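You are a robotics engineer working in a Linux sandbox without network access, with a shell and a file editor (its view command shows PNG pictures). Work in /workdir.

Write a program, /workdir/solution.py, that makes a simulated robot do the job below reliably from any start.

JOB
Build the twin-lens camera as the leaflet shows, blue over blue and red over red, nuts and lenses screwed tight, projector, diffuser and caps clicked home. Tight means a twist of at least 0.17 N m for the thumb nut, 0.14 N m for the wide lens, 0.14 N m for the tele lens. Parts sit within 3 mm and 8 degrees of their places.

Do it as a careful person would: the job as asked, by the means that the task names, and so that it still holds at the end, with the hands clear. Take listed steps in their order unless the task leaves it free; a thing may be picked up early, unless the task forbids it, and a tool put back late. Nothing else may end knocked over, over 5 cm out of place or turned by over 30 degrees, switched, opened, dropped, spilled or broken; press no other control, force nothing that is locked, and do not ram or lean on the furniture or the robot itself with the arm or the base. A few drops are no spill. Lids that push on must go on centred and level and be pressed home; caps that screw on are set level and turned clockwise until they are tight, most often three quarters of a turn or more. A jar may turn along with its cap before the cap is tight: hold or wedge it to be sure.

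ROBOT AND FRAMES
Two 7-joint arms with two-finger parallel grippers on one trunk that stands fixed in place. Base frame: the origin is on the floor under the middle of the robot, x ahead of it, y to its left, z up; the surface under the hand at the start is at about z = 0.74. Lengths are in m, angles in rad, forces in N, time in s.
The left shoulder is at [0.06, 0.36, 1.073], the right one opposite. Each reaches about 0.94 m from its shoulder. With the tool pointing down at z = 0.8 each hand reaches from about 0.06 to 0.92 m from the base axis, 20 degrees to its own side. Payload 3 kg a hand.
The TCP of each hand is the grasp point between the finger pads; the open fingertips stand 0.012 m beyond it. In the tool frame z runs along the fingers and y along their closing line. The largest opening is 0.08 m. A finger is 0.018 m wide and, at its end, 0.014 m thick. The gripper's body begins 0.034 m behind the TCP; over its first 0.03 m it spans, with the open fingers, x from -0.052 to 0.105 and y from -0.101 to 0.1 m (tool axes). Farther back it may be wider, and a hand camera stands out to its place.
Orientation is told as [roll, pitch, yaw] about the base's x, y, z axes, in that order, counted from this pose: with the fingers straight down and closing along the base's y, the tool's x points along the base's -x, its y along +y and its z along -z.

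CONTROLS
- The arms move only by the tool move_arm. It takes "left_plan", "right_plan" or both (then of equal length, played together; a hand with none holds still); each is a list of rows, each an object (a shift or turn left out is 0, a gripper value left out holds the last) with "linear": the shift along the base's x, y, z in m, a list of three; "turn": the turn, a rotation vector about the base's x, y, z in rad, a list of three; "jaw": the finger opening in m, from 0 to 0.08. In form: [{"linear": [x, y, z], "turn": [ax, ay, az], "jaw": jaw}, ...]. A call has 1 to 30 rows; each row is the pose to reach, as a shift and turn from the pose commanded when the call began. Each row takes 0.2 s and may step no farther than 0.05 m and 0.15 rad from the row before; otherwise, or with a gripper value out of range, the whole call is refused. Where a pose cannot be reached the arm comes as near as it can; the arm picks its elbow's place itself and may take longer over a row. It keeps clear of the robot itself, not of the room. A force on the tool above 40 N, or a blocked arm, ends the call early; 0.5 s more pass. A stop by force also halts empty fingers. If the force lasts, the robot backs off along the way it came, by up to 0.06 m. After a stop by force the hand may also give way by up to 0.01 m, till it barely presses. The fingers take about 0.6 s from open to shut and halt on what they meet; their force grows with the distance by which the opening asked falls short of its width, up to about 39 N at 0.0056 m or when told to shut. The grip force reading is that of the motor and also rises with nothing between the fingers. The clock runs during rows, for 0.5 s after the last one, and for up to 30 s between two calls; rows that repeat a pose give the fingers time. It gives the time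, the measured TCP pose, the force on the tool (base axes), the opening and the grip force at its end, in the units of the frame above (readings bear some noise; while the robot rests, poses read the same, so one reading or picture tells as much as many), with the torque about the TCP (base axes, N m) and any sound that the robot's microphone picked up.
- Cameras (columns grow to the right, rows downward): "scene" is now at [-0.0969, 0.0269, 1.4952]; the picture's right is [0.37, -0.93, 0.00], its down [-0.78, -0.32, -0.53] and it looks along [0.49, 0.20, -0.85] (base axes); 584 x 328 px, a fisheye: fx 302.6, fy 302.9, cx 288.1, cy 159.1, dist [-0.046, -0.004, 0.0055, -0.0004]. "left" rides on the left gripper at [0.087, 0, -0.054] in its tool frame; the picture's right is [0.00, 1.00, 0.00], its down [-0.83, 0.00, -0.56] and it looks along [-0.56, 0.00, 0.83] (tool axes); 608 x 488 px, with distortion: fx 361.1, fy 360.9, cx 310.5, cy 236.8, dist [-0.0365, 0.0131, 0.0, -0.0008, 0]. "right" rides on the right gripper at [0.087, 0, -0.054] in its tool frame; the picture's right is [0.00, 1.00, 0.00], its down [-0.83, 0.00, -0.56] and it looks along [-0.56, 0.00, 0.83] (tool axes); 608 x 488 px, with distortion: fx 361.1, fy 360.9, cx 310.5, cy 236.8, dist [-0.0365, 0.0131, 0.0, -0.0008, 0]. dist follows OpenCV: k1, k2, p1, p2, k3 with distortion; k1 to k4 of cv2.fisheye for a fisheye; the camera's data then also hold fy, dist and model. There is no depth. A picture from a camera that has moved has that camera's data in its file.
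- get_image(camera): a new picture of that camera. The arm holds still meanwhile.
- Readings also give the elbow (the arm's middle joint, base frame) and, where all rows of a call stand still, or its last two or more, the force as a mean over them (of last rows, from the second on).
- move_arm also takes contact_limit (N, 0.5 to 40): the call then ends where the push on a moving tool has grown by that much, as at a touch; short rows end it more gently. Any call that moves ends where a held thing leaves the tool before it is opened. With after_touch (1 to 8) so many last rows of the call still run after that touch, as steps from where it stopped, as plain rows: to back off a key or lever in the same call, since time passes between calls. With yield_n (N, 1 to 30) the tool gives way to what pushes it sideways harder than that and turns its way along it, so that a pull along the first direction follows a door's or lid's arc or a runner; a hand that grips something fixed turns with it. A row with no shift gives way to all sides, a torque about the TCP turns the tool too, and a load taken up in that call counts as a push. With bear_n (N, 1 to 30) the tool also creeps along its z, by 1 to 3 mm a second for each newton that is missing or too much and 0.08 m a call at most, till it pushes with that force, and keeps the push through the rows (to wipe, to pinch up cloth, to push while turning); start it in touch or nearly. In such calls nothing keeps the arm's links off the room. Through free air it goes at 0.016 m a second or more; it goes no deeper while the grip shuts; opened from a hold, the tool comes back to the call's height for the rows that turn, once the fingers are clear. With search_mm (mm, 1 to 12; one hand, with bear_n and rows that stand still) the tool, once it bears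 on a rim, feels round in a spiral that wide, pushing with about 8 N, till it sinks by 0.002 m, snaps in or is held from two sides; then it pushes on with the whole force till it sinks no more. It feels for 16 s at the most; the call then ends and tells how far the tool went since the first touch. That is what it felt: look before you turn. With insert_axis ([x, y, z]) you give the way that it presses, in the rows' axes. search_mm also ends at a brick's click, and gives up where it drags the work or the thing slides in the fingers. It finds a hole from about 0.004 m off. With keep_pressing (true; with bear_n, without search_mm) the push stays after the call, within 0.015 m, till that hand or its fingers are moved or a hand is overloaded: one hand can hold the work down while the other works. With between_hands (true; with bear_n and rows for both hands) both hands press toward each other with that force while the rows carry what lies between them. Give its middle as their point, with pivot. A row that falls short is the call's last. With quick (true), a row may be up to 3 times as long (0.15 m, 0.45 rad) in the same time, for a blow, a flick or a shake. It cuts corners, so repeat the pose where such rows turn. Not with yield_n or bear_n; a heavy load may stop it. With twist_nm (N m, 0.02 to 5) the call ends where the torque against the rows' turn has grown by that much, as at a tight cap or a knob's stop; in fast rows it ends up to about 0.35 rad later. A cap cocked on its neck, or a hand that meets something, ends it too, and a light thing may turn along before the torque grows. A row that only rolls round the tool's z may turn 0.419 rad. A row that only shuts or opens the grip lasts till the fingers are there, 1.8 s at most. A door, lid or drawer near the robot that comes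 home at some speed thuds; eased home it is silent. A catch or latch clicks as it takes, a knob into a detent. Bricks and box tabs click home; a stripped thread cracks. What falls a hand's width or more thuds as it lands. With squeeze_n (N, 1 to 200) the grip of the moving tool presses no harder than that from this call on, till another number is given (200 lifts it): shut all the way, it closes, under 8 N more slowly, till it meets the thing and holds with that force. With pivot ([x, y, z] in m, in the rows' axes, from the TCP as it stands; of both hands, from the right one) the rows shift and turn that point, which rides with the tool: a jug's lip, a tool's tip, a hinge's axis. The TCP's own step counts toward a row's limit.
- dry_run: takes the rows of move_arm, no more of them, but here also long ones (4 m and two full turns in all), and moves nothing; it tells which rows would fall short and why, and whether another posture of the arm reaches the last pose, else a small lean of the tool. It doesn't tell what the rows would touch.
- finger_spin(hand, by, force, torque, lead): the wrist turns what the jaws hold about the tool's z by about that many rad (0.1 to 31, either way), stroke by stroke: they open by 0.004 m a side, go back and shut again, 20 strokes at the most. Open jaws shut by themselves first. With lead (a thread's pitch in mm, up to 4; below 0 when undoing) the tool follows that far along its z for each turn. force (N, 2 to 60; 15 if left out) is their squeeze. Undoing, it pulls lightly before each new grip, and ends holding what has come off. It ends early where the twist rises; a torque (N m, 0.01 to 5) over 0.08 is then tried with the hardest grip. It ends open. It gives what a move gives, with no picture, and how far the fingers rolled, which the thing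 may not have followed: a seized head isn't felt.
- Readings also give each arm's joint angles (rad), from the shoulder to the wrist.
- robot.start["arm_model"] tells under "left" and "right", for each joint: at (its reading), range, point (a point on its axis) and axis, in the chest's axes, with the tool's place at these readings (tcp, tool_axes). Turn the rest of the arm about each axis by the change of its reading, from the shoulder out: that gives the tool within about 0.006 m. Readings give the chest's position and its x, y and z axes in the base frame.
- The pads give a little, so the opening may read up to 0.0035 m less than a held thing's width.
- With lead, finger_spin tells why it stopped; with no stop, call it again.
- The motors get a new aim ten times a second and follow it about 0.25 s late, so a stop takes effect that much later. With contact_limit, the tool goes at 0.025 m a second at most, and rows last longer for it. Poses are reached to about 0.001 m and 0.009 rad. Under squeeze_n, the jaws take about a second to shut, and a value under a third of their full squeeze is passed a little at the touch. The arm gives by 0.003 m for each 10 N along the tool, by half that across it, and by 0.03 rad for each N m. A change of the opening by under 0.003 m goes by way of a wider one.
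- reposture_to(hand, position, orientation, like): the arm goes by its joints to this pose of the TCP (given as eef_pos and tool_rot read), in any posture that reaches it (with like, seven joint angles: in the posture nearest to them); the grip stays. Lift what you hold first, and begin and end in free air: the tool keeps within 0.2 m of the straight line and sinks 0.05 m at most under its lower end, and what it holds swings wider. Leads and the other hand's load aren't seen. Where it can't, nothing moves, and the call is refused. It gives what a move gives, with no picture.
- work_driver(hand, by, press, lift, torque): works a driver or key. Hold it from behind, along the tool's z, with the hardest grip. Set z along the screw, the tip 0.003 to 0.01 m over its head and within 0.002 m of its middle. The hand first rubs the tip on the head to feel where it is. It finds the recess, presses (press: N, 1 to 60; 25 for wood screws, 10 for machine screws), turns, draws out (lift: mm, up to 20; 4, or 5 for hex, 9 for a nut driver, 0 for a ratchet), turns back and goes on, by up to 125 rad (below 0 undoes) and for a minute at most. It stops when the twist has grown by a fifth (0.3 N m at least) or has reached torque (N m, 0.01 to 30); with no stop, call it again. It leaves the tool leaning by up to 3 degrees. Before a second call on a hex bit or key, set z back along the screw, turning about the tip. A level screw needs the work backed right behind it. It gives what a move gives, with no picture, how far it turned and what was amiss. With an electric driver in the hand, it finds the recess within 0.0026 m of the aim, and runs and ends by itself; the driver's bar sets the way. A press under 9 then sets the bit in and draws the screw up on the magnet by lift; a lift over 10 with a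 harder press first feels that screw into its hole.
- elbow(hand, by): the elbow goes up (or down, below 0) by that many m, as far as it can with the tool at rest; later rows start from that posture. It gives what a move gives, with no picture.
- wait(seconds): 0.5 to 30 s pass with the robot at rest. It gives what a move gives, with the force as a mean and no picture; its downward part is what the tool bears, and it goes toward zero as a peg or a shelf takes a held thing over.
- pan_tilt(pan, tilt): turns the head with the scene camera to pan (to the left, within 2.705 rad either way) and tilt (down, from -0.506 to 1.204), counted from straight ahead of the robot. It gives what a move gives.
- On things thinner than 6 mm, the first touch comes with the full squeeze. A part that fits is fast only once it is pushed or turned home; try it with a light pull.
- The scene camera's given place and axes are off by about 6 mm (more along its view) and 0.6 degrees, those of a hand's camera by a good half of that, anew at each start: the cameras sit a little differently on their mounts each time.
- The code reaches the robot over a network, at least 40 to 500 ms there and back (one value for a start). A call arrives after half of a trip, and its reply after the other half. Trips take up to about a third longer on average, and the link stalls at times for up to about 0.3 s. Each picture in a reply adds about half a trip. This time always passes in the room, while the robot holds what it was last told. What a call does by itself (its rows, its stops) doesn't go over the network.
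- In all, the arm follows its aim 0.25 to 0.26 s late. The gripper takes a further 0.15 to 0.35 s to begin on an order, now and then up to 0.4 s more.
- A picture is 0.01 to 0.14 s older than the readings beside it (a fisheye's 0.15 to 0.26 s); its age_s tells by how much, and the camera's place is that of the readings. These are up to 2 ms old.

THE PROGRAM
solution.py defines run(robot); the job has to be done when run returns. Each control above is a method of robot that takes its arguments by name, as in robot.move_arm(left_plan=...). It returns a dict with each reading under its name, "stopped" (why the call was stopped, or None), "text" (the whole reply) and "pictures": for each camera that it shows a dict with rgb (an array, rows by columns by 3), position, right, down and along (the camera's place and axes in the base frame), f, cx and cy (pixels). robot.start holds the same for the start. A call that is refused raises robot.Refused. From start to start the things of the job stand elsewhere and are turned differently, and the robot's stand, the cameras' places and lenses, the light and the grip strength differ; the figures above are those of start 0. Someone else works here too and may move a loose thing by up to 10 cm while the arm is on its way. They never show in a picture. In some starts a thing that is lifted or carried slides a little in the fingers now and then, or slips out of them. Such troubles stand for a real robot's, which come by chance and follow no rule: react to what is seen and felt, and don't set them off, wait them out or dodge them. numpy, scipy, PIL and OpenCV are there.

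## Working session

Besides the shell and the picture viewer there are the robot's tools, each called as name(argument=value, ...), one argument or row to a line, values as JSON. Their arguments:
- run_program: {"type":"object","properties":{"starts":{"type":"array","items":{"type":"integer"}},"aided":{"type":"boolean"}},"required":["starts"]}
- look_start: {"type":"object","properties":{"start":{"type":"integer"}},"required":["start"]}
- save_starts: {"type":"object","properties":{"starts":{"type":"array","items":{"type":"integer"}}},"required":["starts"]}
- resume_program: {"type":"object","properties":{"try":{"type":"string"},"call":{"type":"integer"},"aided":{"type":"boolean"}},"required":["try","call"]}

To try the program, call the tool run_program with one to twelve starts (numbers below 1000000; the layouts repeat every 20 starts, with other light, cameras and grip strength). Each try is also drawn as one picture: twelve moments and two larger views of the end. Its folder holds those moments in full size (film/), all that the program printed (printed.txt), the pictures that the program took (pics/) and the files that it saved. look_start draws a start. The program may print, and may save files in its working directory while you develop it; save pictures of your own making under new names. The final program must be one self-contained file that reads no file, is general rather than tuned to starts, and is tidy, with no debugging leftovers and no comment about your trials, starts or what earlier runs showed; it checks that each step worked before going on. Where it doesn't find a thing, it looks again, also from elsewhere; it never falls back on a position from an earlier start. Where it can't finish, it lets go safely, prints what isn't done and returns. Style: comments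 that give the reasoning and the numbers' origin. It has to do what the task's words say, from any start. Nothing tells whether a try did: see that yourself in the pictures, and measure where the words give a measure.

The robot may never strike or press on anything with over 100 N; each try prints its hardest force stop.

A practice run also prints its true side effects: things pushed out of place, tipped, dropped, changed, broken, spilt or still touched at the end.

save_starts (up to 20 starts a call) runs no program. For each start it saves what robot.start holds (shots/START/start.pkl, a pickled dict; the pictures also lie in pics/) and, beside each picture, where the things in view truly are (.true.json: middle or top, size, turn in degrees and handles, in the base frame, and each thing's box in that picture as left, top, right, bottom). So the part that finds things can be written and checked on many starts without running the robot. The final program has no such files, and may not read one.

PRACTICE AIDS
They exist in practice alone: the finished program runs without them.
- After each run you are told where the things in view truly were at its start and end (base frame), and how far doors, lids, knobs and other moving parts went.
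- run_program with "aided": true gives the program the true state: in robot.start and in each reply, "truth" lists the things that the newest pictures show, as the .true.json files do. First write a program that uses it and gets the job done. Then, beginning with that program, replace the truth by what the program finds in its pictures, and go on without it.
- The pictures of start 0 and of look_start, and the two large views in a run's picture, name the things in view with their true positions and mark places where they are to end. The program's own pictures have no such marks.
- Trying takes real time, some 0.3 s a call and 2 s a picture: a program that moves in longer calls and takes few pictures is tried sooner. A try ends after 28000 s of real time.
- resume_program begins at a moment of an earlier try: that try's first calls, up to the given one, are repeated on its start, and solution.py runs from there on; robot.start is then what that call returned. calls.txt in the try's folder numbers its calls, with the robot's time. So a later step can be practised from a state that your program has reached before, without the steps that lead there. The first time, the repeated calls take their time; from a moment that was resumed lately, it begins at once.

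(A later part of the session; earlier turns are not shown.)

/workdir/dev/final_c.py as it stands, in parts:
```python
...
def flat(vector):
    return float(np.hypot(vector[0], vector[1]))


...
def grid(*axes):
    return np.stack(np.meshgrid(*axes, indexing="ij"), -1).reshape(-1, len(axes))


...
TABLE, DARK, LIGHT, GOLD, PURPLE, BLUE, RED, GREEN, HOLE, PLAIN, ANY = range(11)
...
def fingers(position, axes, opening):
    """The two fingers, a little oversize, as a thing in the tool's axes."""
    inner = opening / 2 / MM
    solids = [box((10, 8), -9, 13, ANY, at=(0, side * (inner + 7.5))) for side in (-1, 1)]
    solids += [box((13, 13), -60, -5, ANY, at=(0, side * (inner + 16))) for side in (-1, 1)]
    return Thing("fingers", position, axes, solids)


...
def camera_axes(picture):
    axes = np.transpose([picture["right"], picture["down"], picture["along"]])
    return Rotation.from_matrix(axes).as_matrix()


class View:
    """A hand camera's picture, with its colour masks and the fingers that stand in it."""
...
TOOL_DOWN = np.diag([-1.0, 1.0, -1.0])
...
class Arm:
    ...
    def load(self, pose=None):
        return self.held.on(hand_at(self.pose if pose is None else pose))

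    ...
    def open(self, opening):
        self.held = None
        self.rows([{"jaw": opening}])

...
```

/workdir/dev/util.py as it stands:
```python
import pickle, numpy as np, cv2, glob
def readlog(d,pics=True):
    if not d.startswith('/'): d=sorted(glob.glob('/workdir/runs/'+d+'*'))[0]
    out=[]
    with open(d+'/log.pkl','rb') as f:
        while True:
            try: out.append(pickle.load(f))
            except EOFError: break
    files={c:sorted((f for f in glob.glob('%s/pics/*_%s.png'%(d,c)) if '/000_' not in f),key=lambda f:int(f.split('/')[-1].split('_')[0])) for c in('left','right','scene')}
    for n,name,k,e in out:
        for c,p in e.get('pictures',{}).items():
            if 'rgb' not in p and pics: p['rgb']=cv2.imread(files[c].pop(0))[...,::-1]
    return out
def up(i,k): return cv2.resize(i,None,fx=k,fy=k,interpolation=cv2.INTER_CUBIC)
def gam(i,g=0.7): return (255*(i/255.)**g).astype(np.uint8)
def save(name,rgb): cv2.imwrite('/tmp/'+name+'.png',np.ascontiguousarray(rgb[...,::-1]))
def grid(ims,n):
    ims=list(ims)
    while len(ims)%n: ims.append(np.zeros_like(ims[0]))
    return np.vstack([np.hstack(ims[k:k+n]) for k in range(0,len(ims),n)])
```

run_program(
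  starts=[233,253,240,241,242,243,244,245,246,247,248,249],
)

```text
start 233: the program ran to its end; ended at 1498 s after 1072 calls; force stops 0; side effects: none; picture: runs/056_start233/film.png
truly, at the start (base frame, m): camera base middle [0.476, 0.178, 0.771], turned -89.0 degrees; sensor board middle [0.319, 0.337, 0.747], turned 104.0 degrees; light baffle middle [0.392, 0.245, 0.751], turned 67.0 degrees; spacer middle [0.637, 0.054, 0.755], turned -108.0 degrees; sensor board middle [0.587, 0.23, 0.747], turned -70.0 degrees; light baffle middle [0.43, 0.592, 0.751], turned -50.0 degrees; spacer middle [0.604, -0.218, 0.755], turned 133.0 degrees; front plate middle [0.586, 0.464, 0.759], turned -76.0 degrees; thumb nut middle [0.535, -0.006, 0.747], turned 129.0 degrees; thumb nut middle [0.281, -0.03, 0.747], turned -160.0 degrees; dot projector middle [0.421, -0.141, 0.753], turned -82.0 degrees; diffuser middle [0.477, -0.254, 0.749], turned -161.0 degrees; wide lens middle [0.307, 0.212, 0.76], turned 3.0 degrees; lens cap middle [0.342, 0.123, 0.746], turned 52.0 degrees; tele lens middle [0.544, -0.293, 0.77], turned -121.0 degrees; lens cap middle [0.525, -0.067, 0.746], turned -74.0 degrees
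truly, at the end (base frame, m): camera base middle [0.471, 0.175, 0.771], turned -91.0 degrees; sensor board middle [0.47, 0.125, 0.769], turned 89.0 degrees; front plate middle [0.47, 0.175, 0.793], turned -91.0 degrees; thumb nut middle [0.472, 0.273, 0.801], turned 140.0 degrees; thumb nut middle [0.469, 0.077, 0.801], turned -24.0 degrees; diffuser middle [0.47, 0.175, 0.798], turned -159.0 degrees; wide lens middle [0.471, 0.225, 0.814], turned 96.0 degrees; lens cap middle [0.471, 0.225, 0.831], turned 11.0 degrees; tele lens middle [0.469, 0.125, 0.824], turned 50.0 degrees; lens cap middle [0.469, 0.125, 0.85], turned -59.0 degrees; plate rest middle [0.586, 0.464, 0.747], turned -76.0 degrees; leaflet middle [0.784, 0.16, 0.873], turned -95.0 degrees; highlighter middle [0.835, -0.29, 0.749], turned -65.0 degrees
The camera is built.

start 253: the program ran to its end; ended at 1456 s after 994 calls; force stops 0; side effects: none; picture: runs/056_start253/film.png
truly, at the start (base frame, m): camera base middle [0.476, 0.178, 0.771], turned -89.0 degrees; sensor board middle [0.319, 0.337, 0.747], turned 104.0 degrees; light baffle middle [0.392, 0.245, 0.751], turned 67.0 degrees; spacer middle [0.637, 0.054, 0.755], turned -108.0 degrees; sensor board middle [0.587, 0.23, 0.747], turned -70.0 degrees; light baffle middle [0.43, 0.592, 0.751], turned -50.0 degrees; spacer middle [0.604, -0.218, 0.755], turned 133.0 degrees; front plate middle [0.586, 0.464, 0.759], turned -76.0 degrees; thumb nut middle [0.535, -0.006, 0.747], turned 129.0 degrees; thumb nut middle [0.281, -0.03, 0.747], turned -160.0 degrees; dot projector middle [0.421, -0.141, 0.753], turned -82.0 degrees; diffuser middle [0.477, -0.254, 0.749], turned -161.0 degrees; wide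 lens middle [0.307, 0.212, 0.76], turned 3.0 degrees; lens cap middle [0.342, 0.123, 0.746], turned 52.0 degrees; tele lens middle [0.544, -0.293, 0.77], turned -121.0 degrees; lens cap middle [0.525, -0.067, 0.746], turned -74.0 degrees
truly, at the end (base frame, m): camera base middle [0.467, 0.18, 0.771], turned -89.0 degrees; sensor board middle [0.468, 0.13, 0.769], turned 90.0 degrees; front plate middle [0.467, 0.179, 0.793], turned -90.0 degrees; thumb nut middle [0.468, 0.082, 0.801], turned -66.0 degrees; diffuser middle [0.467, 0.179, 0.798], turned -148.0 degrees; wide lens middle [0.466, 0.229, 0.814], turned 103.0 degrees; lens cap middle [0.466, 0.229, 0.831], turned 4.0 degrees; tele lens middle [0.467, 0.129, 0.824], turned 39.0 degrees; lens cap middle [0.467, 0.129, 0.851], turned -54.0 degrees; plate rest middle [0.586, 0.464, 0.747], turned -76.0 degrees; leaflet middle [0.784, 0.16, 0.873], turned -95.0 degrees; highlighter middle [0.835, -0.29, 0.749], turned -65.0 degrees
The camera is built.

start 240: the program ran to its end; ended at 1850 s after 1080 calls; force stops 0; side effects: none; picture: runs/056_start240/film.png
truly, at the start (base frame, m): camera base middle [0.451, 0.345, 0.771], turned -79.0 degrees; sensor board middle [0.389, 0.515, 0.747], turned 156.0 degrees; filter cell middle [0.673, 0.369, 0.747], turned 92.0 degrees; light baffle middle [0.473, 0.534, 0.751], turned -146.0 degrees; spacer middle [0.642, -0.172, 0.755], turned 45.0 degrees; sensor board middle [0.674, 0.262, 0.747], turned -57.0 degrees; light baffle middle [0.55, 0.546, 0.751], turned 112.0 degrees; spacer middle [0.499, 0.101, 0.755], turned 10.0 degrees; front plate middle [0.655, 0.513, 0.759], turned -88.0 degrees; thumb nut middle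 [0.548, 0.029, 0.747], turned -106.0 degrees; thumb nut middle [0.583, -0.062, 0.747], turned -129.0 degrees; dot projector middle [0.691, -0.233, 0.753], turned 89.0 degrees; diffuser middle [0.612, 0.235, 0.749], turned 86.0 degrees; wide lens middle [0.701, -0.045, 0.76], turned 91.0 degrees; lens cap middle [0.49, -0.211, 0.746], turned -66.0 degrees; tele lens middle [0.478, -0.009, 0.77], turned 12.0 degrees
truly, at the end (base frame, m): camera base middle [0.448, 0.336, 0.771], turned -84.0 degrees; spacer middle [0.458, 0.239, 0.773], turned 84.0 degrees; front plate middle [0.448, 0.335, 0.793], turned -84.0 degrees; thumb nut middle [0.458, 0.239, 0.801], turned 61.0 degrees; diffuser middle [0.448, 0.335, 0.798], turned 55.0 degrees; wide lens middle [0.443, 0.385, 0.814], turned -113.0 degrees; lens cap middle [0.442, 0.385, 0.83], turned -23.0 degrees; tele lens middle [0.453, 0.286, 0.824], turned -171.0 degrees; lens cap middle [0.453, 0.286, 0.851], turned -87.0 degrees; leaflet middle [0.841, 0.325, 0.873], turned -83.0 degrees; plate rest middle [0.655, 0.513, 0.747], turned -88.0 degrees
diffuser: the diffuser left the fingers
The camera is built.

start 241: the program ran to its end; ended at 1335 s after 917 calls; force stops 0; side effects: none; picture: runs/056_start241/film.png
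truly, at the start (base frame, m): camera base middle [0.57, 0.047, 0.771], turned -92.0 degrees; sensor board middle [0.484, 0.361, 0.747], turned 110.0 degrees; filter cell middle [0.541, 0.241, 0.747], turned 115.0 degrees; light baffle middle [0.406, 0.118, 0.751], turned -29.0 degrees; spacer middle [0.701, 0.043, 0.755], turned -13.0 degrees; sensor board middle [0.443, 0.44, 0.747], turned -153.0 degrees; filter cell middle [0.651, 0.083, 0.747], turned -154.0 degrees; light baffle middle [0.487, 0.107, 0.751], turned -102.0 degrees; spacer middle [0.692, -0.133, 0.755], turned -95.0 degrees; front plate middle [0.696, 0.357, 0.759], turned -77.0 degrees; thumb nut middle [0.374, -0.149, 0.747], turned -164.0 degrees; thumb nut middle [0.627, -0.103, 0.747], turned -31.0 degrees; dot projector middle [0.445, 0.049, 0.753], turned 57.0 degrees; diffuser middle [0.463, -0.101, 0.749], turned -105.0 degrees; wide lens middle [0.601, -0.18, 0.76], turned 128.0 degrees; lens cap middle [0.685, -0.284, 0.746], turned -79.0 degrees
truly, at the end (base frame, m): camera base middle [0.559, 0.05, 0.771], turned -94.0 degrees; spacer middle [0.552, -0.047, 0.773], turned -18.0 degrees; front plate middle [0.559, 0.049, 0.793], turned -94.0 degrees; thumb nut middle [0.552, -0.048, 0.801], turned -30.0 degrees; diffuser middle [0.559, 0.049, 0.798], turned -90.0 degrees; wide lens middle [0.562, 0.099, 0.814], turned -65.0 degrees; lens cap middle [0.562, 0.099, 0.831], turned -41.0 degrees; tele lens middle [0.555, 0.0, 0.824], turned 45.0 degrees; lens cap middle [0.555, 0.0, 0.851], turned -129.0 degrees; plate rest middle [0.696, 0.357, 0.747], turned -77.0 degrees
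The camera is built.

start 242: the program ran to its end; ended at 1643 s after 1215 calls; force stops 1, the hardest at 40 N; side effects: none; picture: runs/056_start242/film.png
truly, at the start (base frame, m): camera base middle [0.484, 0.245, 0.771], turned -105.0 degrees; sensor board middle [0.443, 0.429, 0.747], turned 73.0 degrees; filter cell middle [0.599, 0.229, 0.747], turned 171.0 degrees; light baffle middle [0.336, 0.528, 0.751], turned 57.0 degrees; spacer middle [0.465, -0.205, 0.755], turned 1.0 degrees; sensor board middle [0.412, 0.071, 0.747], turned 9.0 degrees; filter cell middle [0.467, 0.546, 0.747], turned 57.0 degrees; light baffle middle [0.506, 0.63, 0.751], turned -47.0 degrees; spacer middle [0.654, 0.106, 0.755], turned 145.0 degrees; front plate middle [0.614, 0.527, 0.759], turned -71.0 degrees; thumb nut middle [0.655, 0.215, 0.747], turned -151.0 degrees; thumb nut middle [0.498, 0.053, 0.747], turned 60.0 degrees; dot projector middle [0.385, -0.051, 0.753], turned -178.0 degrees; diffuser middle [0.664, -0.052, 0.749], turned 13.0 degrees; wide lens middle [0.498, -0.111, 0.76], turned 101.0 degrees; lens cap middle [0.322, -0.098, 0.746], turned 119.0 degrees
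truly, at the end (base frame, m): camera base middle [0.474, 0.244, 0.771], turned -104.0 degrees; sensor board middle [0.486, 0.292, 0.769], turned 76.0 degrees; light baffle middle [0.487, 0.292, 0.775], turned -9.0 degrees; sensor board middle [0.462, 0.196, 0.769], turned 76.0 degrees; light baffle middle [0.463, 0.196, 0.775], turned -111.0 degrees; front plate middle [0.473, 0.244, 0.793], turned -105.0 degrees; thumb nut middle [0.498, 0.339, 0.801], turned -82.0 degrees; thumb nut middle [0.449, 0.149, 0.801], turned -161.0 degrees; diffuser middle [0.473, 0.244, 0.798], turned 109.0 degrees; wide lens middle [0.486, 0.293, 0.814], turned -82.0 degrees; lens cap middle [0.486, 0.293, 0.831], turned 171.0 degrees; tele lens middle [0.461, 0.196, 0.824], turned 159.0 degrees; lens cap middle [0.461, 0.196, 0.851], turned 126.0 degrees; plate rest middle [0.614, 0.527, 0.747], turned -71.0 degrees; leaflet middle [0.82, 0.223, 0.873], turned -91.0 degrees
The camera is built.

start 243: the program ran to its end; ended at 1886 s after 1101 calls; force stops 0; side effects: none; picture: runs/056_start243/film.png
truly, at the start (base frame, m): camera base middle [0.595, 0.089, 0.771], turned -86.0 degrees; sensor board middle [0.444, 0.315, 0.747], turned -51.0 degrees; filter cell middle [0.545, 0.325, 0.747], turned -168.0 degrees; light baffle middle [0.445, 0.127, 0.751], turned 73.0 degrees; spacer middle [0.497, 0.047, 0.755], turned -146.0 degrees; sensor board middle [0.495, -0.018, 0.747], turned -79.0 degrees; filter cell middle [0.505, 0.336, 0.747], turned -69.0 degrees; light baffle middle [0.552, 0.395, 0.751], turned -67.0 degrees; spacer middle [0.753, -0.15, 0.755], turned -162.0 degrees; front plate middle [0.656, 0.335, 0.759], turned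 -84.0 degrees; thumb nut middle [0.515, -0.336, 0.747], turned -165.0 degrees; thumb nut middle [0.642, -0.067, 0.747], turned 121.0 degrees; dot projector middle [0.581, -0.377, 0.753], turned -16.0 degrees; diffuser middle [0.653, -0.121, 0.749], turned 164.0 degrees; wide lens middle [0.802, -0.316, 0.76], turned 61.0 degrees; lens cap middle [0.523, -0.159, 0.746], turned 171.0 degrees
truly, at the end (base frame, m): camera base middle [0.592, 0.088, 0.771], turned -89.0 degrees; spacer middle [0.594, -0.009, 0.773], turned -158.0 degrees; front plate middle [0.592, 0.088, 0.793], turned -89.0 degrees; thumb nut middle [0.594, -0.01, 0.801], turned -64.0 degrees; diffuser middle [0.592, 0.088, 0.798], turned 163.0 degrees; wide lens middle [0.591, 0.138, 0.814], turned -95.0 degrees; lens cap middle [0.591, 0.138, 0.831], turned -167.0 degrees; tele lens middle [0.593, 0.038, 0.824], turned -31.0 degrees; lens cap middle [0.593, 0.038, 0.851], turned -49.0 degrees; plate rest middle [0.656, 0.335, 0.747], turned -84.0 degrees; leaflet middle [0.886, 0.14, 0.873], turned -85.0 degrees
filter: the filter left the fingers
projector: the projector left the fingers
diffuser: the diffuser left the fingers
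The camera is built.

start 244: the program ran to its end; ended at 1471 s after 984 calls; force stops 0; side effects: none; picture: runs/056_start244/film.png
truly, at the start (base frame, m): camera base middle [0.545, 0.241, 0.771], turned -88.0 degrees; sensor board middle [0.378, 0.169, 0.747], turned 50.0 degrees; filter cell middle [0.692, 0.387, 0.747], turned -10.0 degrees; light baffle middle [0.401, 0.467, 0.751], turned 80.0 degrees; spacer middle [0.685, 0.119, 0.755], turned 92.0 degrees; sensor board middle [0.473, 0.673, 0.747], turned 81.0 degrees; filter cell middle [0.685, 0.251, 0.747], turned -127.0 degrees; light baffle middle [0.406, 0.347, 0.751], turned 36.0 degrees; spacer middle [0.531, -0.076, 0.755], turned 63.0 degrees; front plate middle [0.579, 0.528, 0.759], turned -101.0 degrees; thumb nut middle [0.577, 0.092, 0.747], turned 111.0 degrees; thumb nut middle [0.399, -0.068, 0.747], turned 46.0 degrees; dot projector middle [0.476, 0.12, 0.753], turned 3.0 degrees; diffuser middle [0.576, -0.212, 0.749], turned 8.0 degrees; wide lens middle [0.614, -0.287, 0.76], turned -166.0 degrees; lens cap middle [0.458, -0.019, 0.746], turned 0.0 degrees
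truly, at the end (base frame, m): camera base middle [0.537, 0.238, 0.771], turned -85.0 degrees; spacer middle [0.546, 0.14, 0.773], turned 78.0 degrees; front plate middle [0.537, 0.238, 0.793], turned -85.0 degrees; thumb nut middle [0.546, 0.14, 0.801], turned -173.0 degrees; diffuser middle [0.537, 0.238, 0.798], turned 25.0 degrees; wide lens middle [0.533, 0.287, 0.814], turned 25.0 degrees; lens cap middle [0.533, 0.287, 0.831], turned 38.0 degrees; tele lens middle [0.541, 0.188, 0.824], turned 174.0 degrees; lens cap middle [0.541, 0.188, 0.851], turned -110.0 degrees; plate rest middle [0.579, 0.528, 0.747], turned -101.0 degrees; leaflet middle [0.871, 0.298, 0.873], turned -84.0 degrees
The camera is built.

start 245: the program ran to its end; ended at 1561 s after 921 calls; force stops 0; side effects: none; picture: runs/056_start245/film.png
truly, at the start (base frame, m): camera base middle [0.533, 0.24, 0.771], turned -172.0 degrees; sensor board middle [0.628, 0.372, 0.747], turned -64.0 degrees; filter cell middle [0.453, 0.48, 0.747], turned 35.0 degrees; light baffle middle [0.447, 0.381, 0.751], turned -33.0 degrees; spacer middle [0.573, 0.043, 0.755], turned -165.0 degrees; sensor board middle [0.592, 0.119, 0.747], turned -105.0 degrees; filter cell middle [0.512, 0.631, 0.747], turned -33.0 degrees; light baffle middle [0.54, 0.565, 0.751], turned -65.0 degrees; spacer middle [0.618, -0.173, 0.755], turned 72.0 degrees; front plate middle [0.64, 0.535, 0.759], turned -73.0 degrees; thumb nut middle [0.43, 0.053, 0.747], turned 6.0 degrees; thumb nut middle [0.484, -0.118, 0.747], turned -37.0 degrees; dot projector middle [0.631, 0.042, 0.753], turned -142.0 degrees; diffuser middle [0.452, -0.166, 0.749], turned -22.0 degrees; wide lens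 middle [0.553, 0.37, 0.76], turned -84.0 degrees; lens cap middle [0.689, 0.033, 0.746], turned 5.0 degrees
truly, at the end (base frame, m): camera base middle [0.511, 0.238, 0.771], turned -174.0 degrees; sensor board middle [0.462, 0.233, 0.769], turned 6.0 degrees; light baffle middle [0.561, 0.244, 0.775], turned 27.0 degrees; spacer middle [0.609, 0.248, 0.773], turned -108.0 degrees; sensor board middle [0.56, 0.244, 0.769], turned 6.0 degrees; light baffle middle [0.463, 0.233, 0.775], turned -34.0 degrees; front plate middle [0.512, 0.238, 0.793], turned -174.0 degrees; thumb nut middle [0.609, 0.248, 0.801], turned 140.0 degrees; thumb nut middle [0.414, 0.228, 0.801], turned 108.0 degrees; dot projector middle [0.511, 0.238, 0.773], turned -118.0 degrees; diffuser middle [0.512, 0.238, 0.798], turned 27.0 degrees; wide lens middle [0.562, 0.243, 0.814], turned 54.0 degrees; lens cap middle [0.562, 0.243, 0.831], turned 33.0 degrees; tele lens middle [0.462, 0.232, 0.824], turned 21.0 degrees; lens cap middle [0.462, 0.232, 0.851], turned -24.0 degrees; plate rest middle [0.64, 0.535, 0.747], turned -73.0 degrees
nut: the nut left the fingers
The camera is built.

start 246: the program ran to its end; ended at 1613 s after 1223 calls; force stops 0; side effects: none; picture: runs/056_start246/film.png
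truly, at the start (base frame, m): camera base middle [0.602, 0.13, 0.771], turned -96.0 degrees; sensor board middle [0.435, 0.285, 0.747], turned -72.0 degrees; filter cell middle [0.489, 0.502, 0.747], turned 70.0 degrees; light baffle middle [0.367, 0.284, 0.751], turned 87.0 degrees; spacer middle [0.476, -0.142, 0.755], turned 133.0 degrees; sensor board middle [0.721, 0.071, 0.747], turned -14.0 degrees; filter cell middle [0.526, 0.236, 0.747], turned 99.0 degrees; light baffle middle [0.5, 0.318, 0.751], turned 43.0 degrees; spacer middle [0.482, 0.116, 0.755], turned 91.0 degrees; front plate middle [0.579, 0.408, 0.759], turned -87.0 degrees; thumb nut middle [0.408, 0.006, 0.747], turned 159.0 degrees; thumb nut middle [0.593, -0.082, 0.747], turned 155.0 degrees; dot projector middle [0.402, 0.177, 0.753], turned -2.0 degrees; diffuser middle [0.391, -0.212, 0.749], turned -82.0 degrees; wide lens middle [0.734, -0.222, 0.76], turned 150.0 degrees; lens cap middle [0.581, -0.175, 0.746], turned -57.0 degrees
truly, at the end (base frame, m): camera base middle [0.594, 0.127, 0.771], turned -99.0 degrees; spacer middle [0.579, 0.03, 0.773], turned 151.0 degrees; front plate middle [0.594, 0.126, 0.793], turned -99.0 degrees; thumb nut middle [0.579, 0.03, 0.801], turned -121.0 degrees; diffuser middle [0.594, 0.126, 0.798], turned 7.0 degrees; wide lens middle [0.602, 0.176, 0.814], turned -27.0 degrees; lens cap middle [0.602, 0.176, 0.831], turned -32.0 degrees; tele lens middle [0.586, 0.077, 0.824], turned -31.0 degrees; lens cap middle [0.586, 0.077, 0.851], turned -55.0 degrees; plate rest middle [0.579, 0.408, 0.747], turned -87.0 degrees
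The camera is built.

start 247: the program ran to its end; ended at 1505 s after 983 calls; force stops 0; side effects: none; picture: runs/056_start247/film.png
truly, at the start (base frame, m): camera base middle [0.562, 0.229, 0.771], turned 1.0 degrees; sensor board middle [0.403, 0.056, 0.747], turned -107.0 degrees; light baffle middle [0.461, 0.353, 0.751], turned 10.0 degrees; spacer middle [0.501, -0.092, 0.755], turned 146.0 degrees; sensor board middle [0.612, 0.111, 0.747], turned -55.0 degrees; light baffle middle [0.384, 0.36, 0.751], turned -130.0 degrees; spacer middle [0.536, 0.423, 0.755], turned -26.0 degrees; front plate middle [0.619, 0.467, 0.759], turned -85.0 degrees; thumb nut middle [0.512, 0.102, 0.747], turned -104.0 degrees; thumb nut middle [0.325, -0.162, 0.747], turned 128.0 degrees; dot projector middle [0.653, -0.196, 0.753], turned 65.0 degrees; diffuser middle [0.336, 0.002, 0.749], turned 178.0 degrees; wide lens middle [0.424, -0.076, 0.76], turned -161.0 degrees; lens cap middle [0.389, 0.18, 0.746], turned 138.0 degrees; tele lens middle [0.424, -0.217, 0.77], turned -46.0 degrees; lens cap middle [0.521, -0.034, 0.746], turned 36.0 degrees
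truly, at the end (base frame, m): camera base middle [0.525, 0.219, 0.771], turned -2.0 degrees; sensor board middle [0.575, 0.217, 0.769], turned -2.0 degrees; light baffle middle [0.476, 0.221, 0.775], turned 64.0 degrees; spacer middle [0.623, 0.215, 0.773], turned -128.0 degrees; sensor board middle [0.476, 0.221, 0.769], turned -2.0 degrees; light baffle middle [0.576, 0.217, 0.775], turned -79.0 degrees; spacer middle [0.427, 0.223, 0.773], turned -26.0 degrees; front plate middle [0.526, 0.219, 0.793], turned -2.0 degrees; thumb nut middle [0.427, 0.224, 0.801], turned -125.0 degrees; thumb nut middle [0.623, 0.215, 0.801], turned -100.0 degrees; dot projector middle [0.525, 0.219, 0.773], turned 133.0 degrees; diffuser middle [0.526, 0.219, 0.798], turned -135.0 degrees; wide lens middle [0.476, 0.221, 0.814], turned 13.0 degrees; lens cap middle [0.476, 0.221, 0.831], turned 88.0 degrees; tele lens middle [0.576, 0.217, 0.824], turned -177.0 degrees; lens cap middle [0.576, 0.217, 0.851], turned 58.0 degrees
The camera is built.

start 248: the program ran to its end; ended at 1584 s after 1009 calls; force stops 0; side effects: none; picture: runs/056_start248/film.png
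truly, at the start (base frame, m): camera base middle [0.545, 0.045, 0.771], turned -97.0 degrees; sensor board middle [0.406, 0.291, 0.747], turned 108.0 degrees; light baffle middle [0.755, 0.434, 0.751], turned 60.0 degrees; spacer middle [0.442, -0.1, 0.755], turned -56.0 degrees; sensor board middle [0.496, 0.206, 0.747], turned 22.0 degrees; filter cell middle [0.524, 0.339, 0.747], turned 165.0 degrees; light baffle middle [0.652, 0.177, 0.751], turned -148.0 degrees; spacer middle [0.717, -0.328, 0.755], turned 2.0 degrees; front plate middle [0.621, 0.377, 0.759], turned -83.0 degrees; thumb nut middle [0.764, -0.277, 0.747], turned -167.0 degrees; thumb nut middle [0.69, 0.075, 0.747], turned 100.0 degrees; dot projector middle [0.631, -0.025, 0.753], turned 76.0 degrees; diffuser middle [0.413, -0.25, 0.749], turned -3.0 degrees; wide lens middle [0.668, -0.184, 0.76], turned 78.0 degrees; lens cap middle [0.524, -0.329, 0.746], turned 67.0 degrees; tele lens middle [0.372, 0.018, 0.77], turned -121.0 degrees
truly, at the end (base frame, m): camera base middle [0.536, 0.05, 0.771], turned -98.0 degrees; sensor board middle [0.529, 0.001, 0.769], turned 82.0 degrees; sensor board middle [0.543, 0.1, 0.769], turned 82.0 degrees; spacer middle [0.523, -0.047, 0.773], turned 43.0 degrees; front plate middle [0.535, 0.051, 0.793], turned -98.0 degrees; thumb nut middle [0.523, -0.047, 0.801], turned -71.0 degrees; diffuser middle [0.535, 0.051, 0.798], turned 48.0 degrees; wide lens middle [0.542, 0.1, 0.814], turned -106.0 degrees; lens cap middle [0.542, 0.1, 0.831], turned 106.0 degrees; tele lens middle [0.528, 0.001, 0.824], turned 25.0 degrees; lens cap middle [0.528, 0.001, 0.851], turned 18.0 degrees; plate rest middle [0.621, 0.377, 0.747], turned -83.0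 degrees
The camera is built.

start 249: the program ran to its end; ended at 2161 s after 1560 calls; force stops 0; side effects: none; picture: runs/056_start249/film.png
truly, at the start (base frame, m): camera base middle [0.492, -0.064, 0.771], turned -75.0 degrees; sensor board middle [0.391, 0.121, 0.747], turned -148.0 degrees; filter cell middle [0.736, 0.276, 0.747], turned 78.0 degrees; light baffle middle [0.4, 0.463, 0.751], turned 140.0 degrees; spacer middle [0.558, 0.196, 0.755], turned -59.0 degrees; sensor board middle [0.488, 0.34, 0.747], turned 173.0 degrees; filter cell middle [0.539, 0.241, 0.747], turned -82.0 degrees; light baffle middle [0.394, 0.253, 0.751], turned 25.0 degrees; spacer middle [0.524, -0.223, 0.755], turned -169.0 degrees; front plate middle [0.609, 0.36, 0.759], turned -83.0 degrees; thumb nut middle [0.462, -0.332, 0.747], turned 174.0 degrees; thumb nut middle [0.653, -0.192, 0.747], turned 2.0 degrees; dot projector middle [0.679, -0.027, 0.753], turned -96.0 degrees; diffuser middle [0.442, -0.247, 0.749], turned -58.0 degrees; wide lens middle [0.55, 0.114, 0.76], turned -13.0 degrees; lens cap middle [0.583, -0.254, 0.746], turned -87.0 degrees
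truly, at the end (base frame, m): camera base middle [0.488, -0.064, 0.771], turned -79.0 degrees; spacer middle [0.507, -0.159, 0.773], turned 156.0 degrees; front plate middle [0.488, -0.064, 0.793], turned -79.0 degrees; thumb nut middle [0.508, -0.16, 0.801], turned -159.0 degrees; thumb nut middle [0.469, 0.032, 0.801], turned 169.0 degrees; diffuser middle [0.488, -0.064, 0.798], turned -73.0 degrees; wide lens middle [0.478, -0.015, 0.814], turned 116.0 degrees; lens cap middle [0.478, -0.015, 0.831], turned 66.0 degrees; tele lens middle [0.498, -0.113, 0.824], turned 37.0 degrees; lens cap middle [0.498, -0.113, 0.851], turned 44.0 degrees; plate rest middle [0.609, 0.361, 0.747], turned -83.0 degrees; highlighter middle [0.885, -0.39, 0.749], turned -65.0 degrees
projector: the projector left the fingers
spacer: the spacer left the fingers
The camera is built.
```

```bash
cd /workdir/dev; timeout 150 ./py ends.py '056_*'; cd ..; cmp solution.py dev/final_c.py && cmp solution.py runs/056_start249/solution.py && echo same; grep -n -i "force\|stop" runs/056_start242/calls.txt | head
```

```text
same
```

View /tmp/a.png

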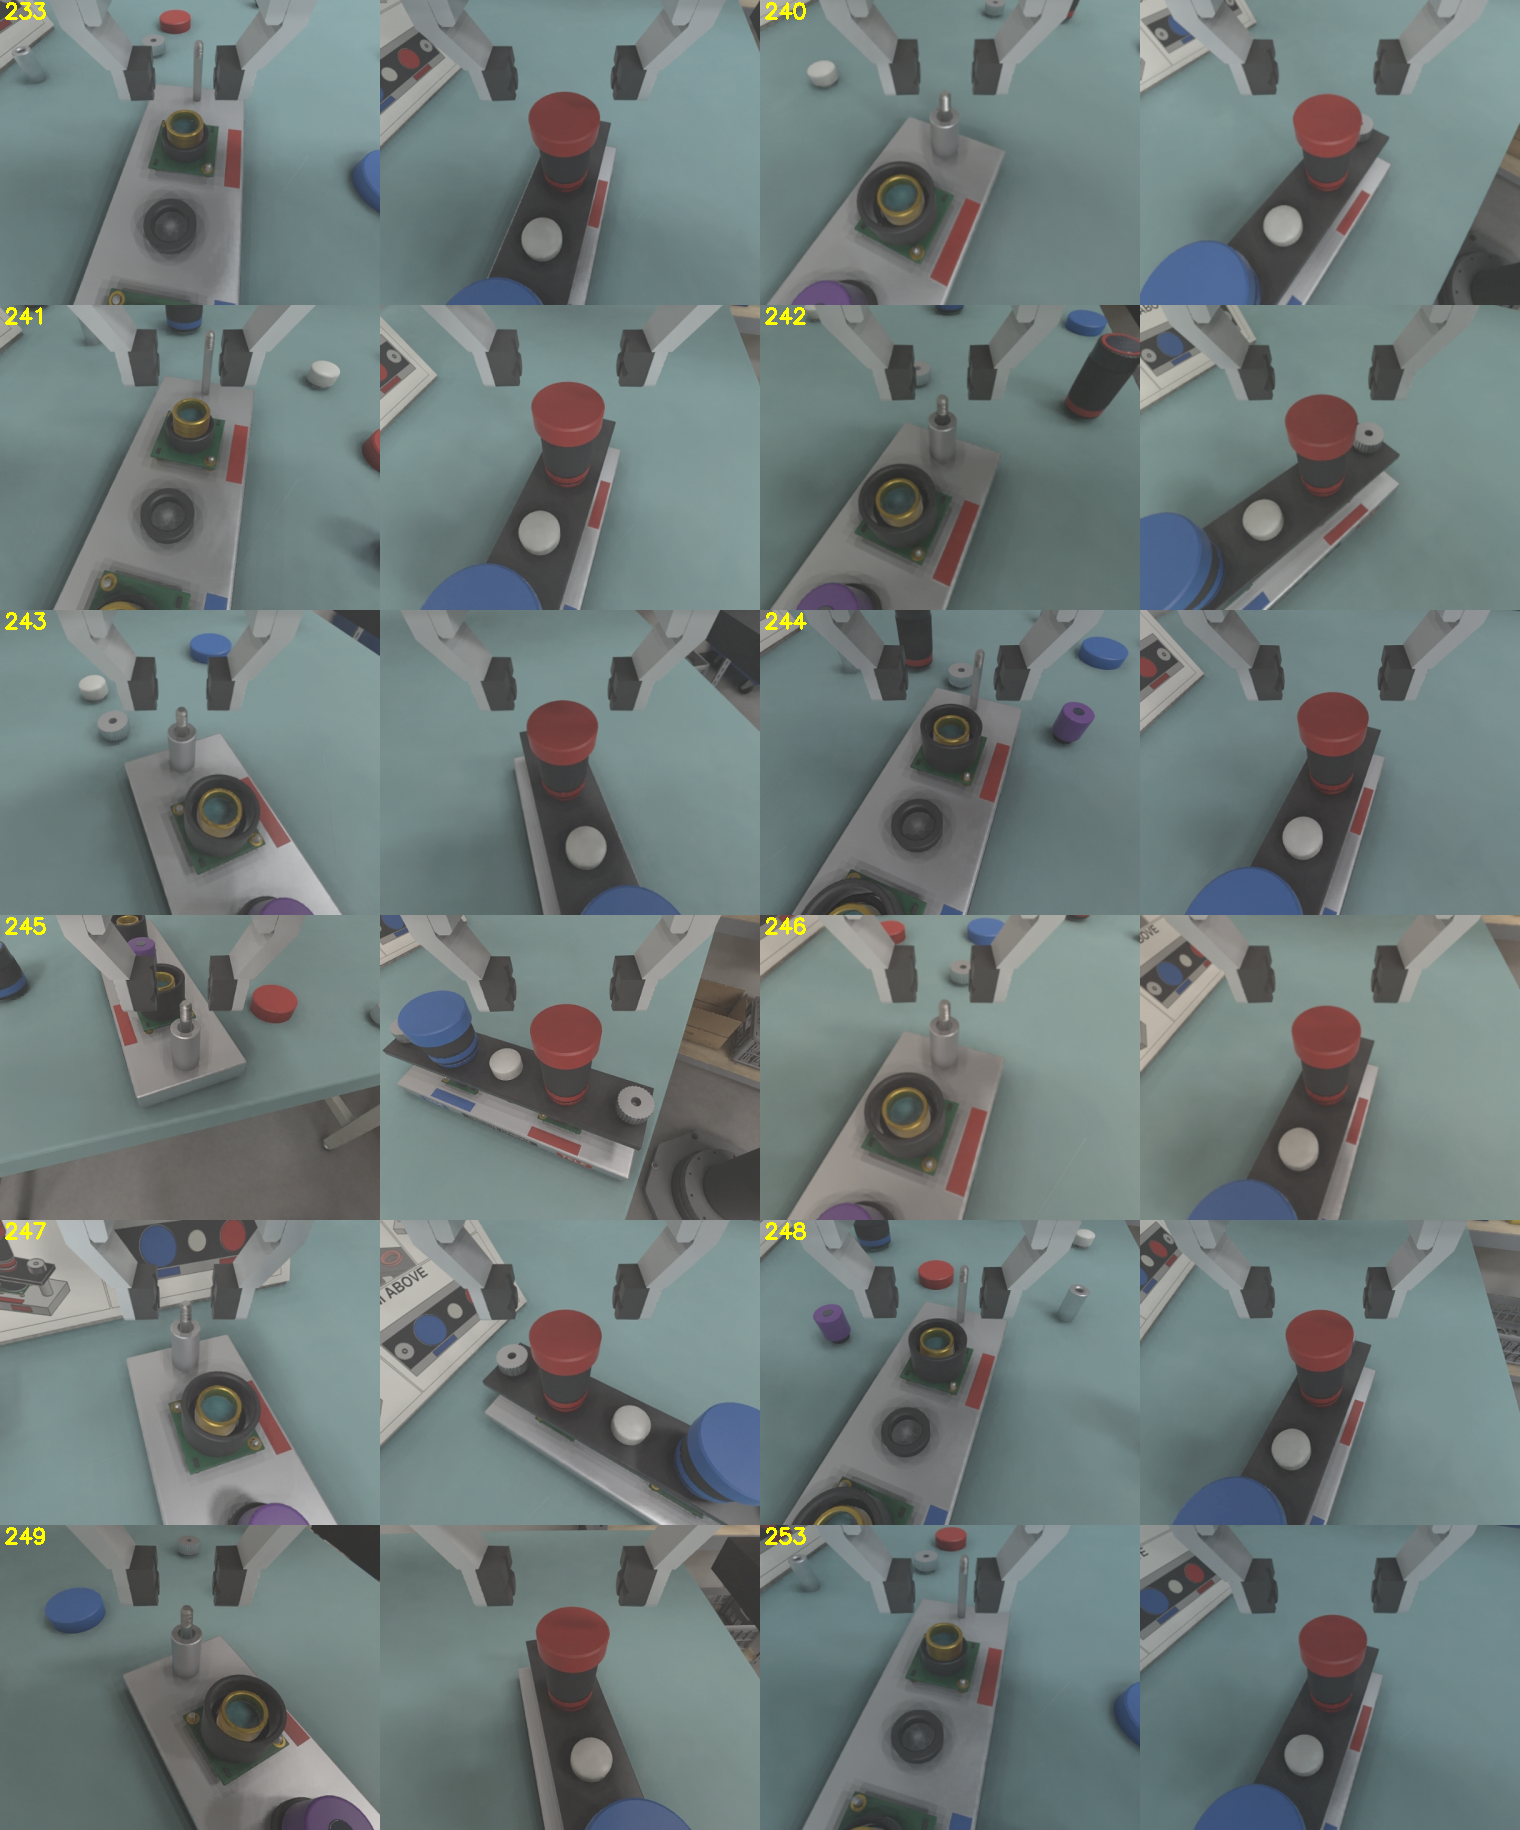

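```bash
cd /workdir/dev; cat > inner.py <<'EOF'
from vis import *
ims=[]
for s in sys.argv[1:]:
    P=[]
    for f in sorted(glob.glob(f'/workdir/runs/056_start{s}/pics/*.json'),key=lambda f:int(f.split('/')[-1].split('_')[0])):
        if 'scene' in f or 'true' in f or '/000_' in f: continue
        p=json.load(open(f)); p['file']=f[:-5]+'.png'; p['tcp']=np.array(p['position'])-camera_axes(p)@(-.001,-.042,-.095); P.append(p)
    def view(p):
        p['rgb']=cv2.imread(p['file'])[...,::-1]; return View(p,fingers(p['tcp'],TOOL_DOWN,.05),np.array([-.001,-.042,-.095,0,0,0]))
    last=P[-1]; J=[]
    for i,p in enumerate(P):
        if i>40 and flat(p['tcp']-last['tcp'])<.18 and .80<p['tcp'][2]<.84:
            v=view(p)
            if v.masks[GOLD].sum()>500 and v.masks[GREEN].sum()>1000: J.append(i)
    for j in (J[-3],J[-1]):
        im=gam(cv2.resize(cv2.imread(P[j]['file'])[::-1,::-1,::-1],(380,305),interpolation=cv2.INTER_AREA),.7)
        ims.append(cv2.putText(np.ascontiguousarray(im),s,(4,18),0,.7,(255,255,0),2))
save('b',util.grid(ims,4))
EOF
timeout 100 ./py inner.py 233 241 244 248 253
```

```text
(no output)
```

View /tmp/b.png

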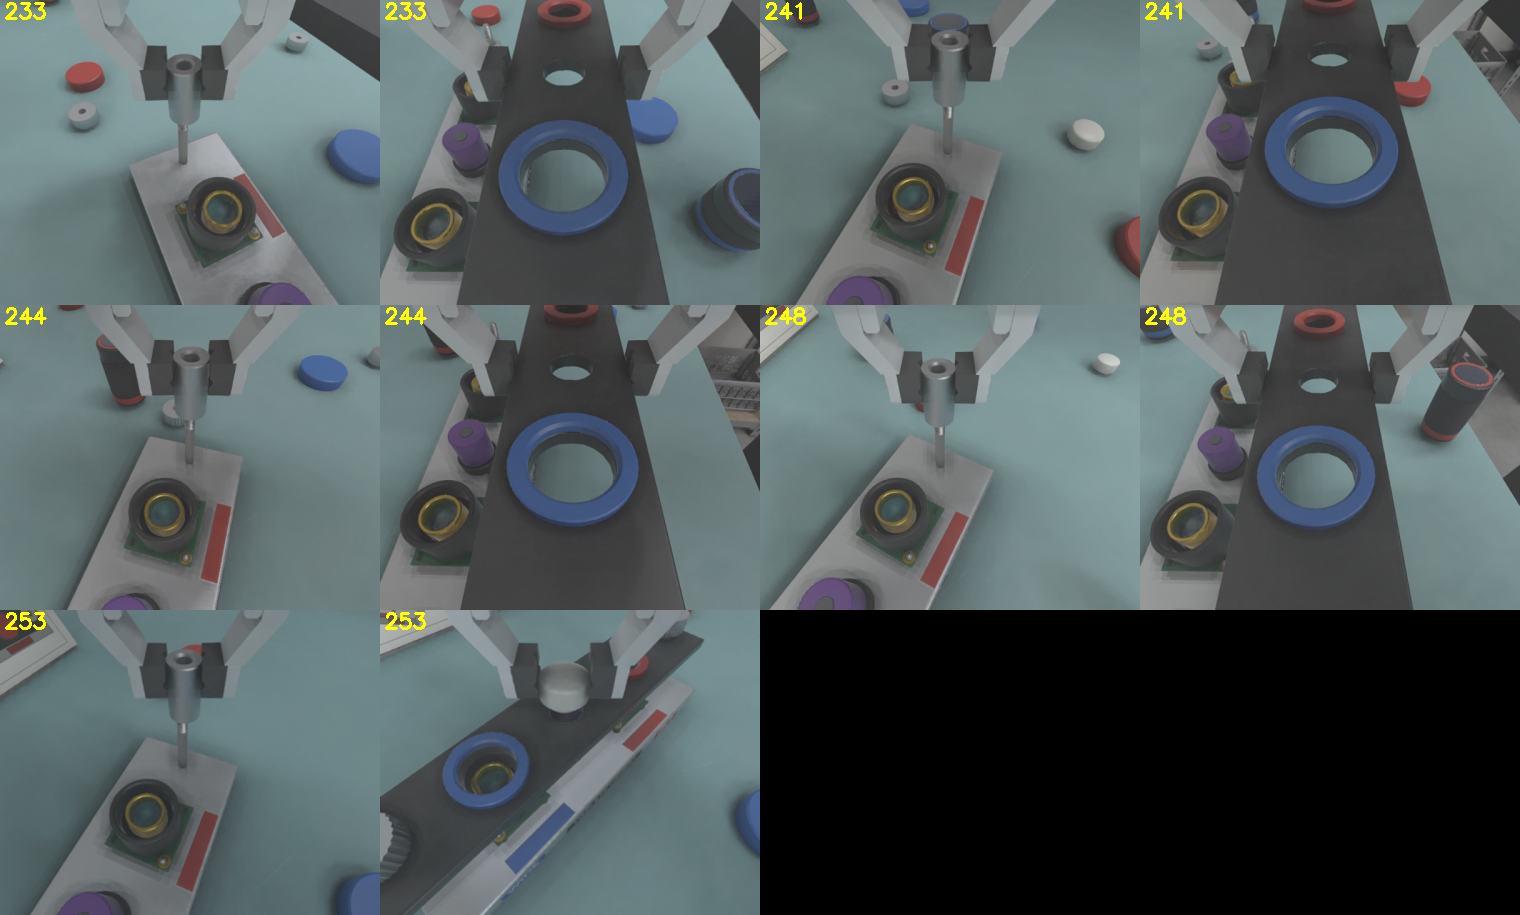

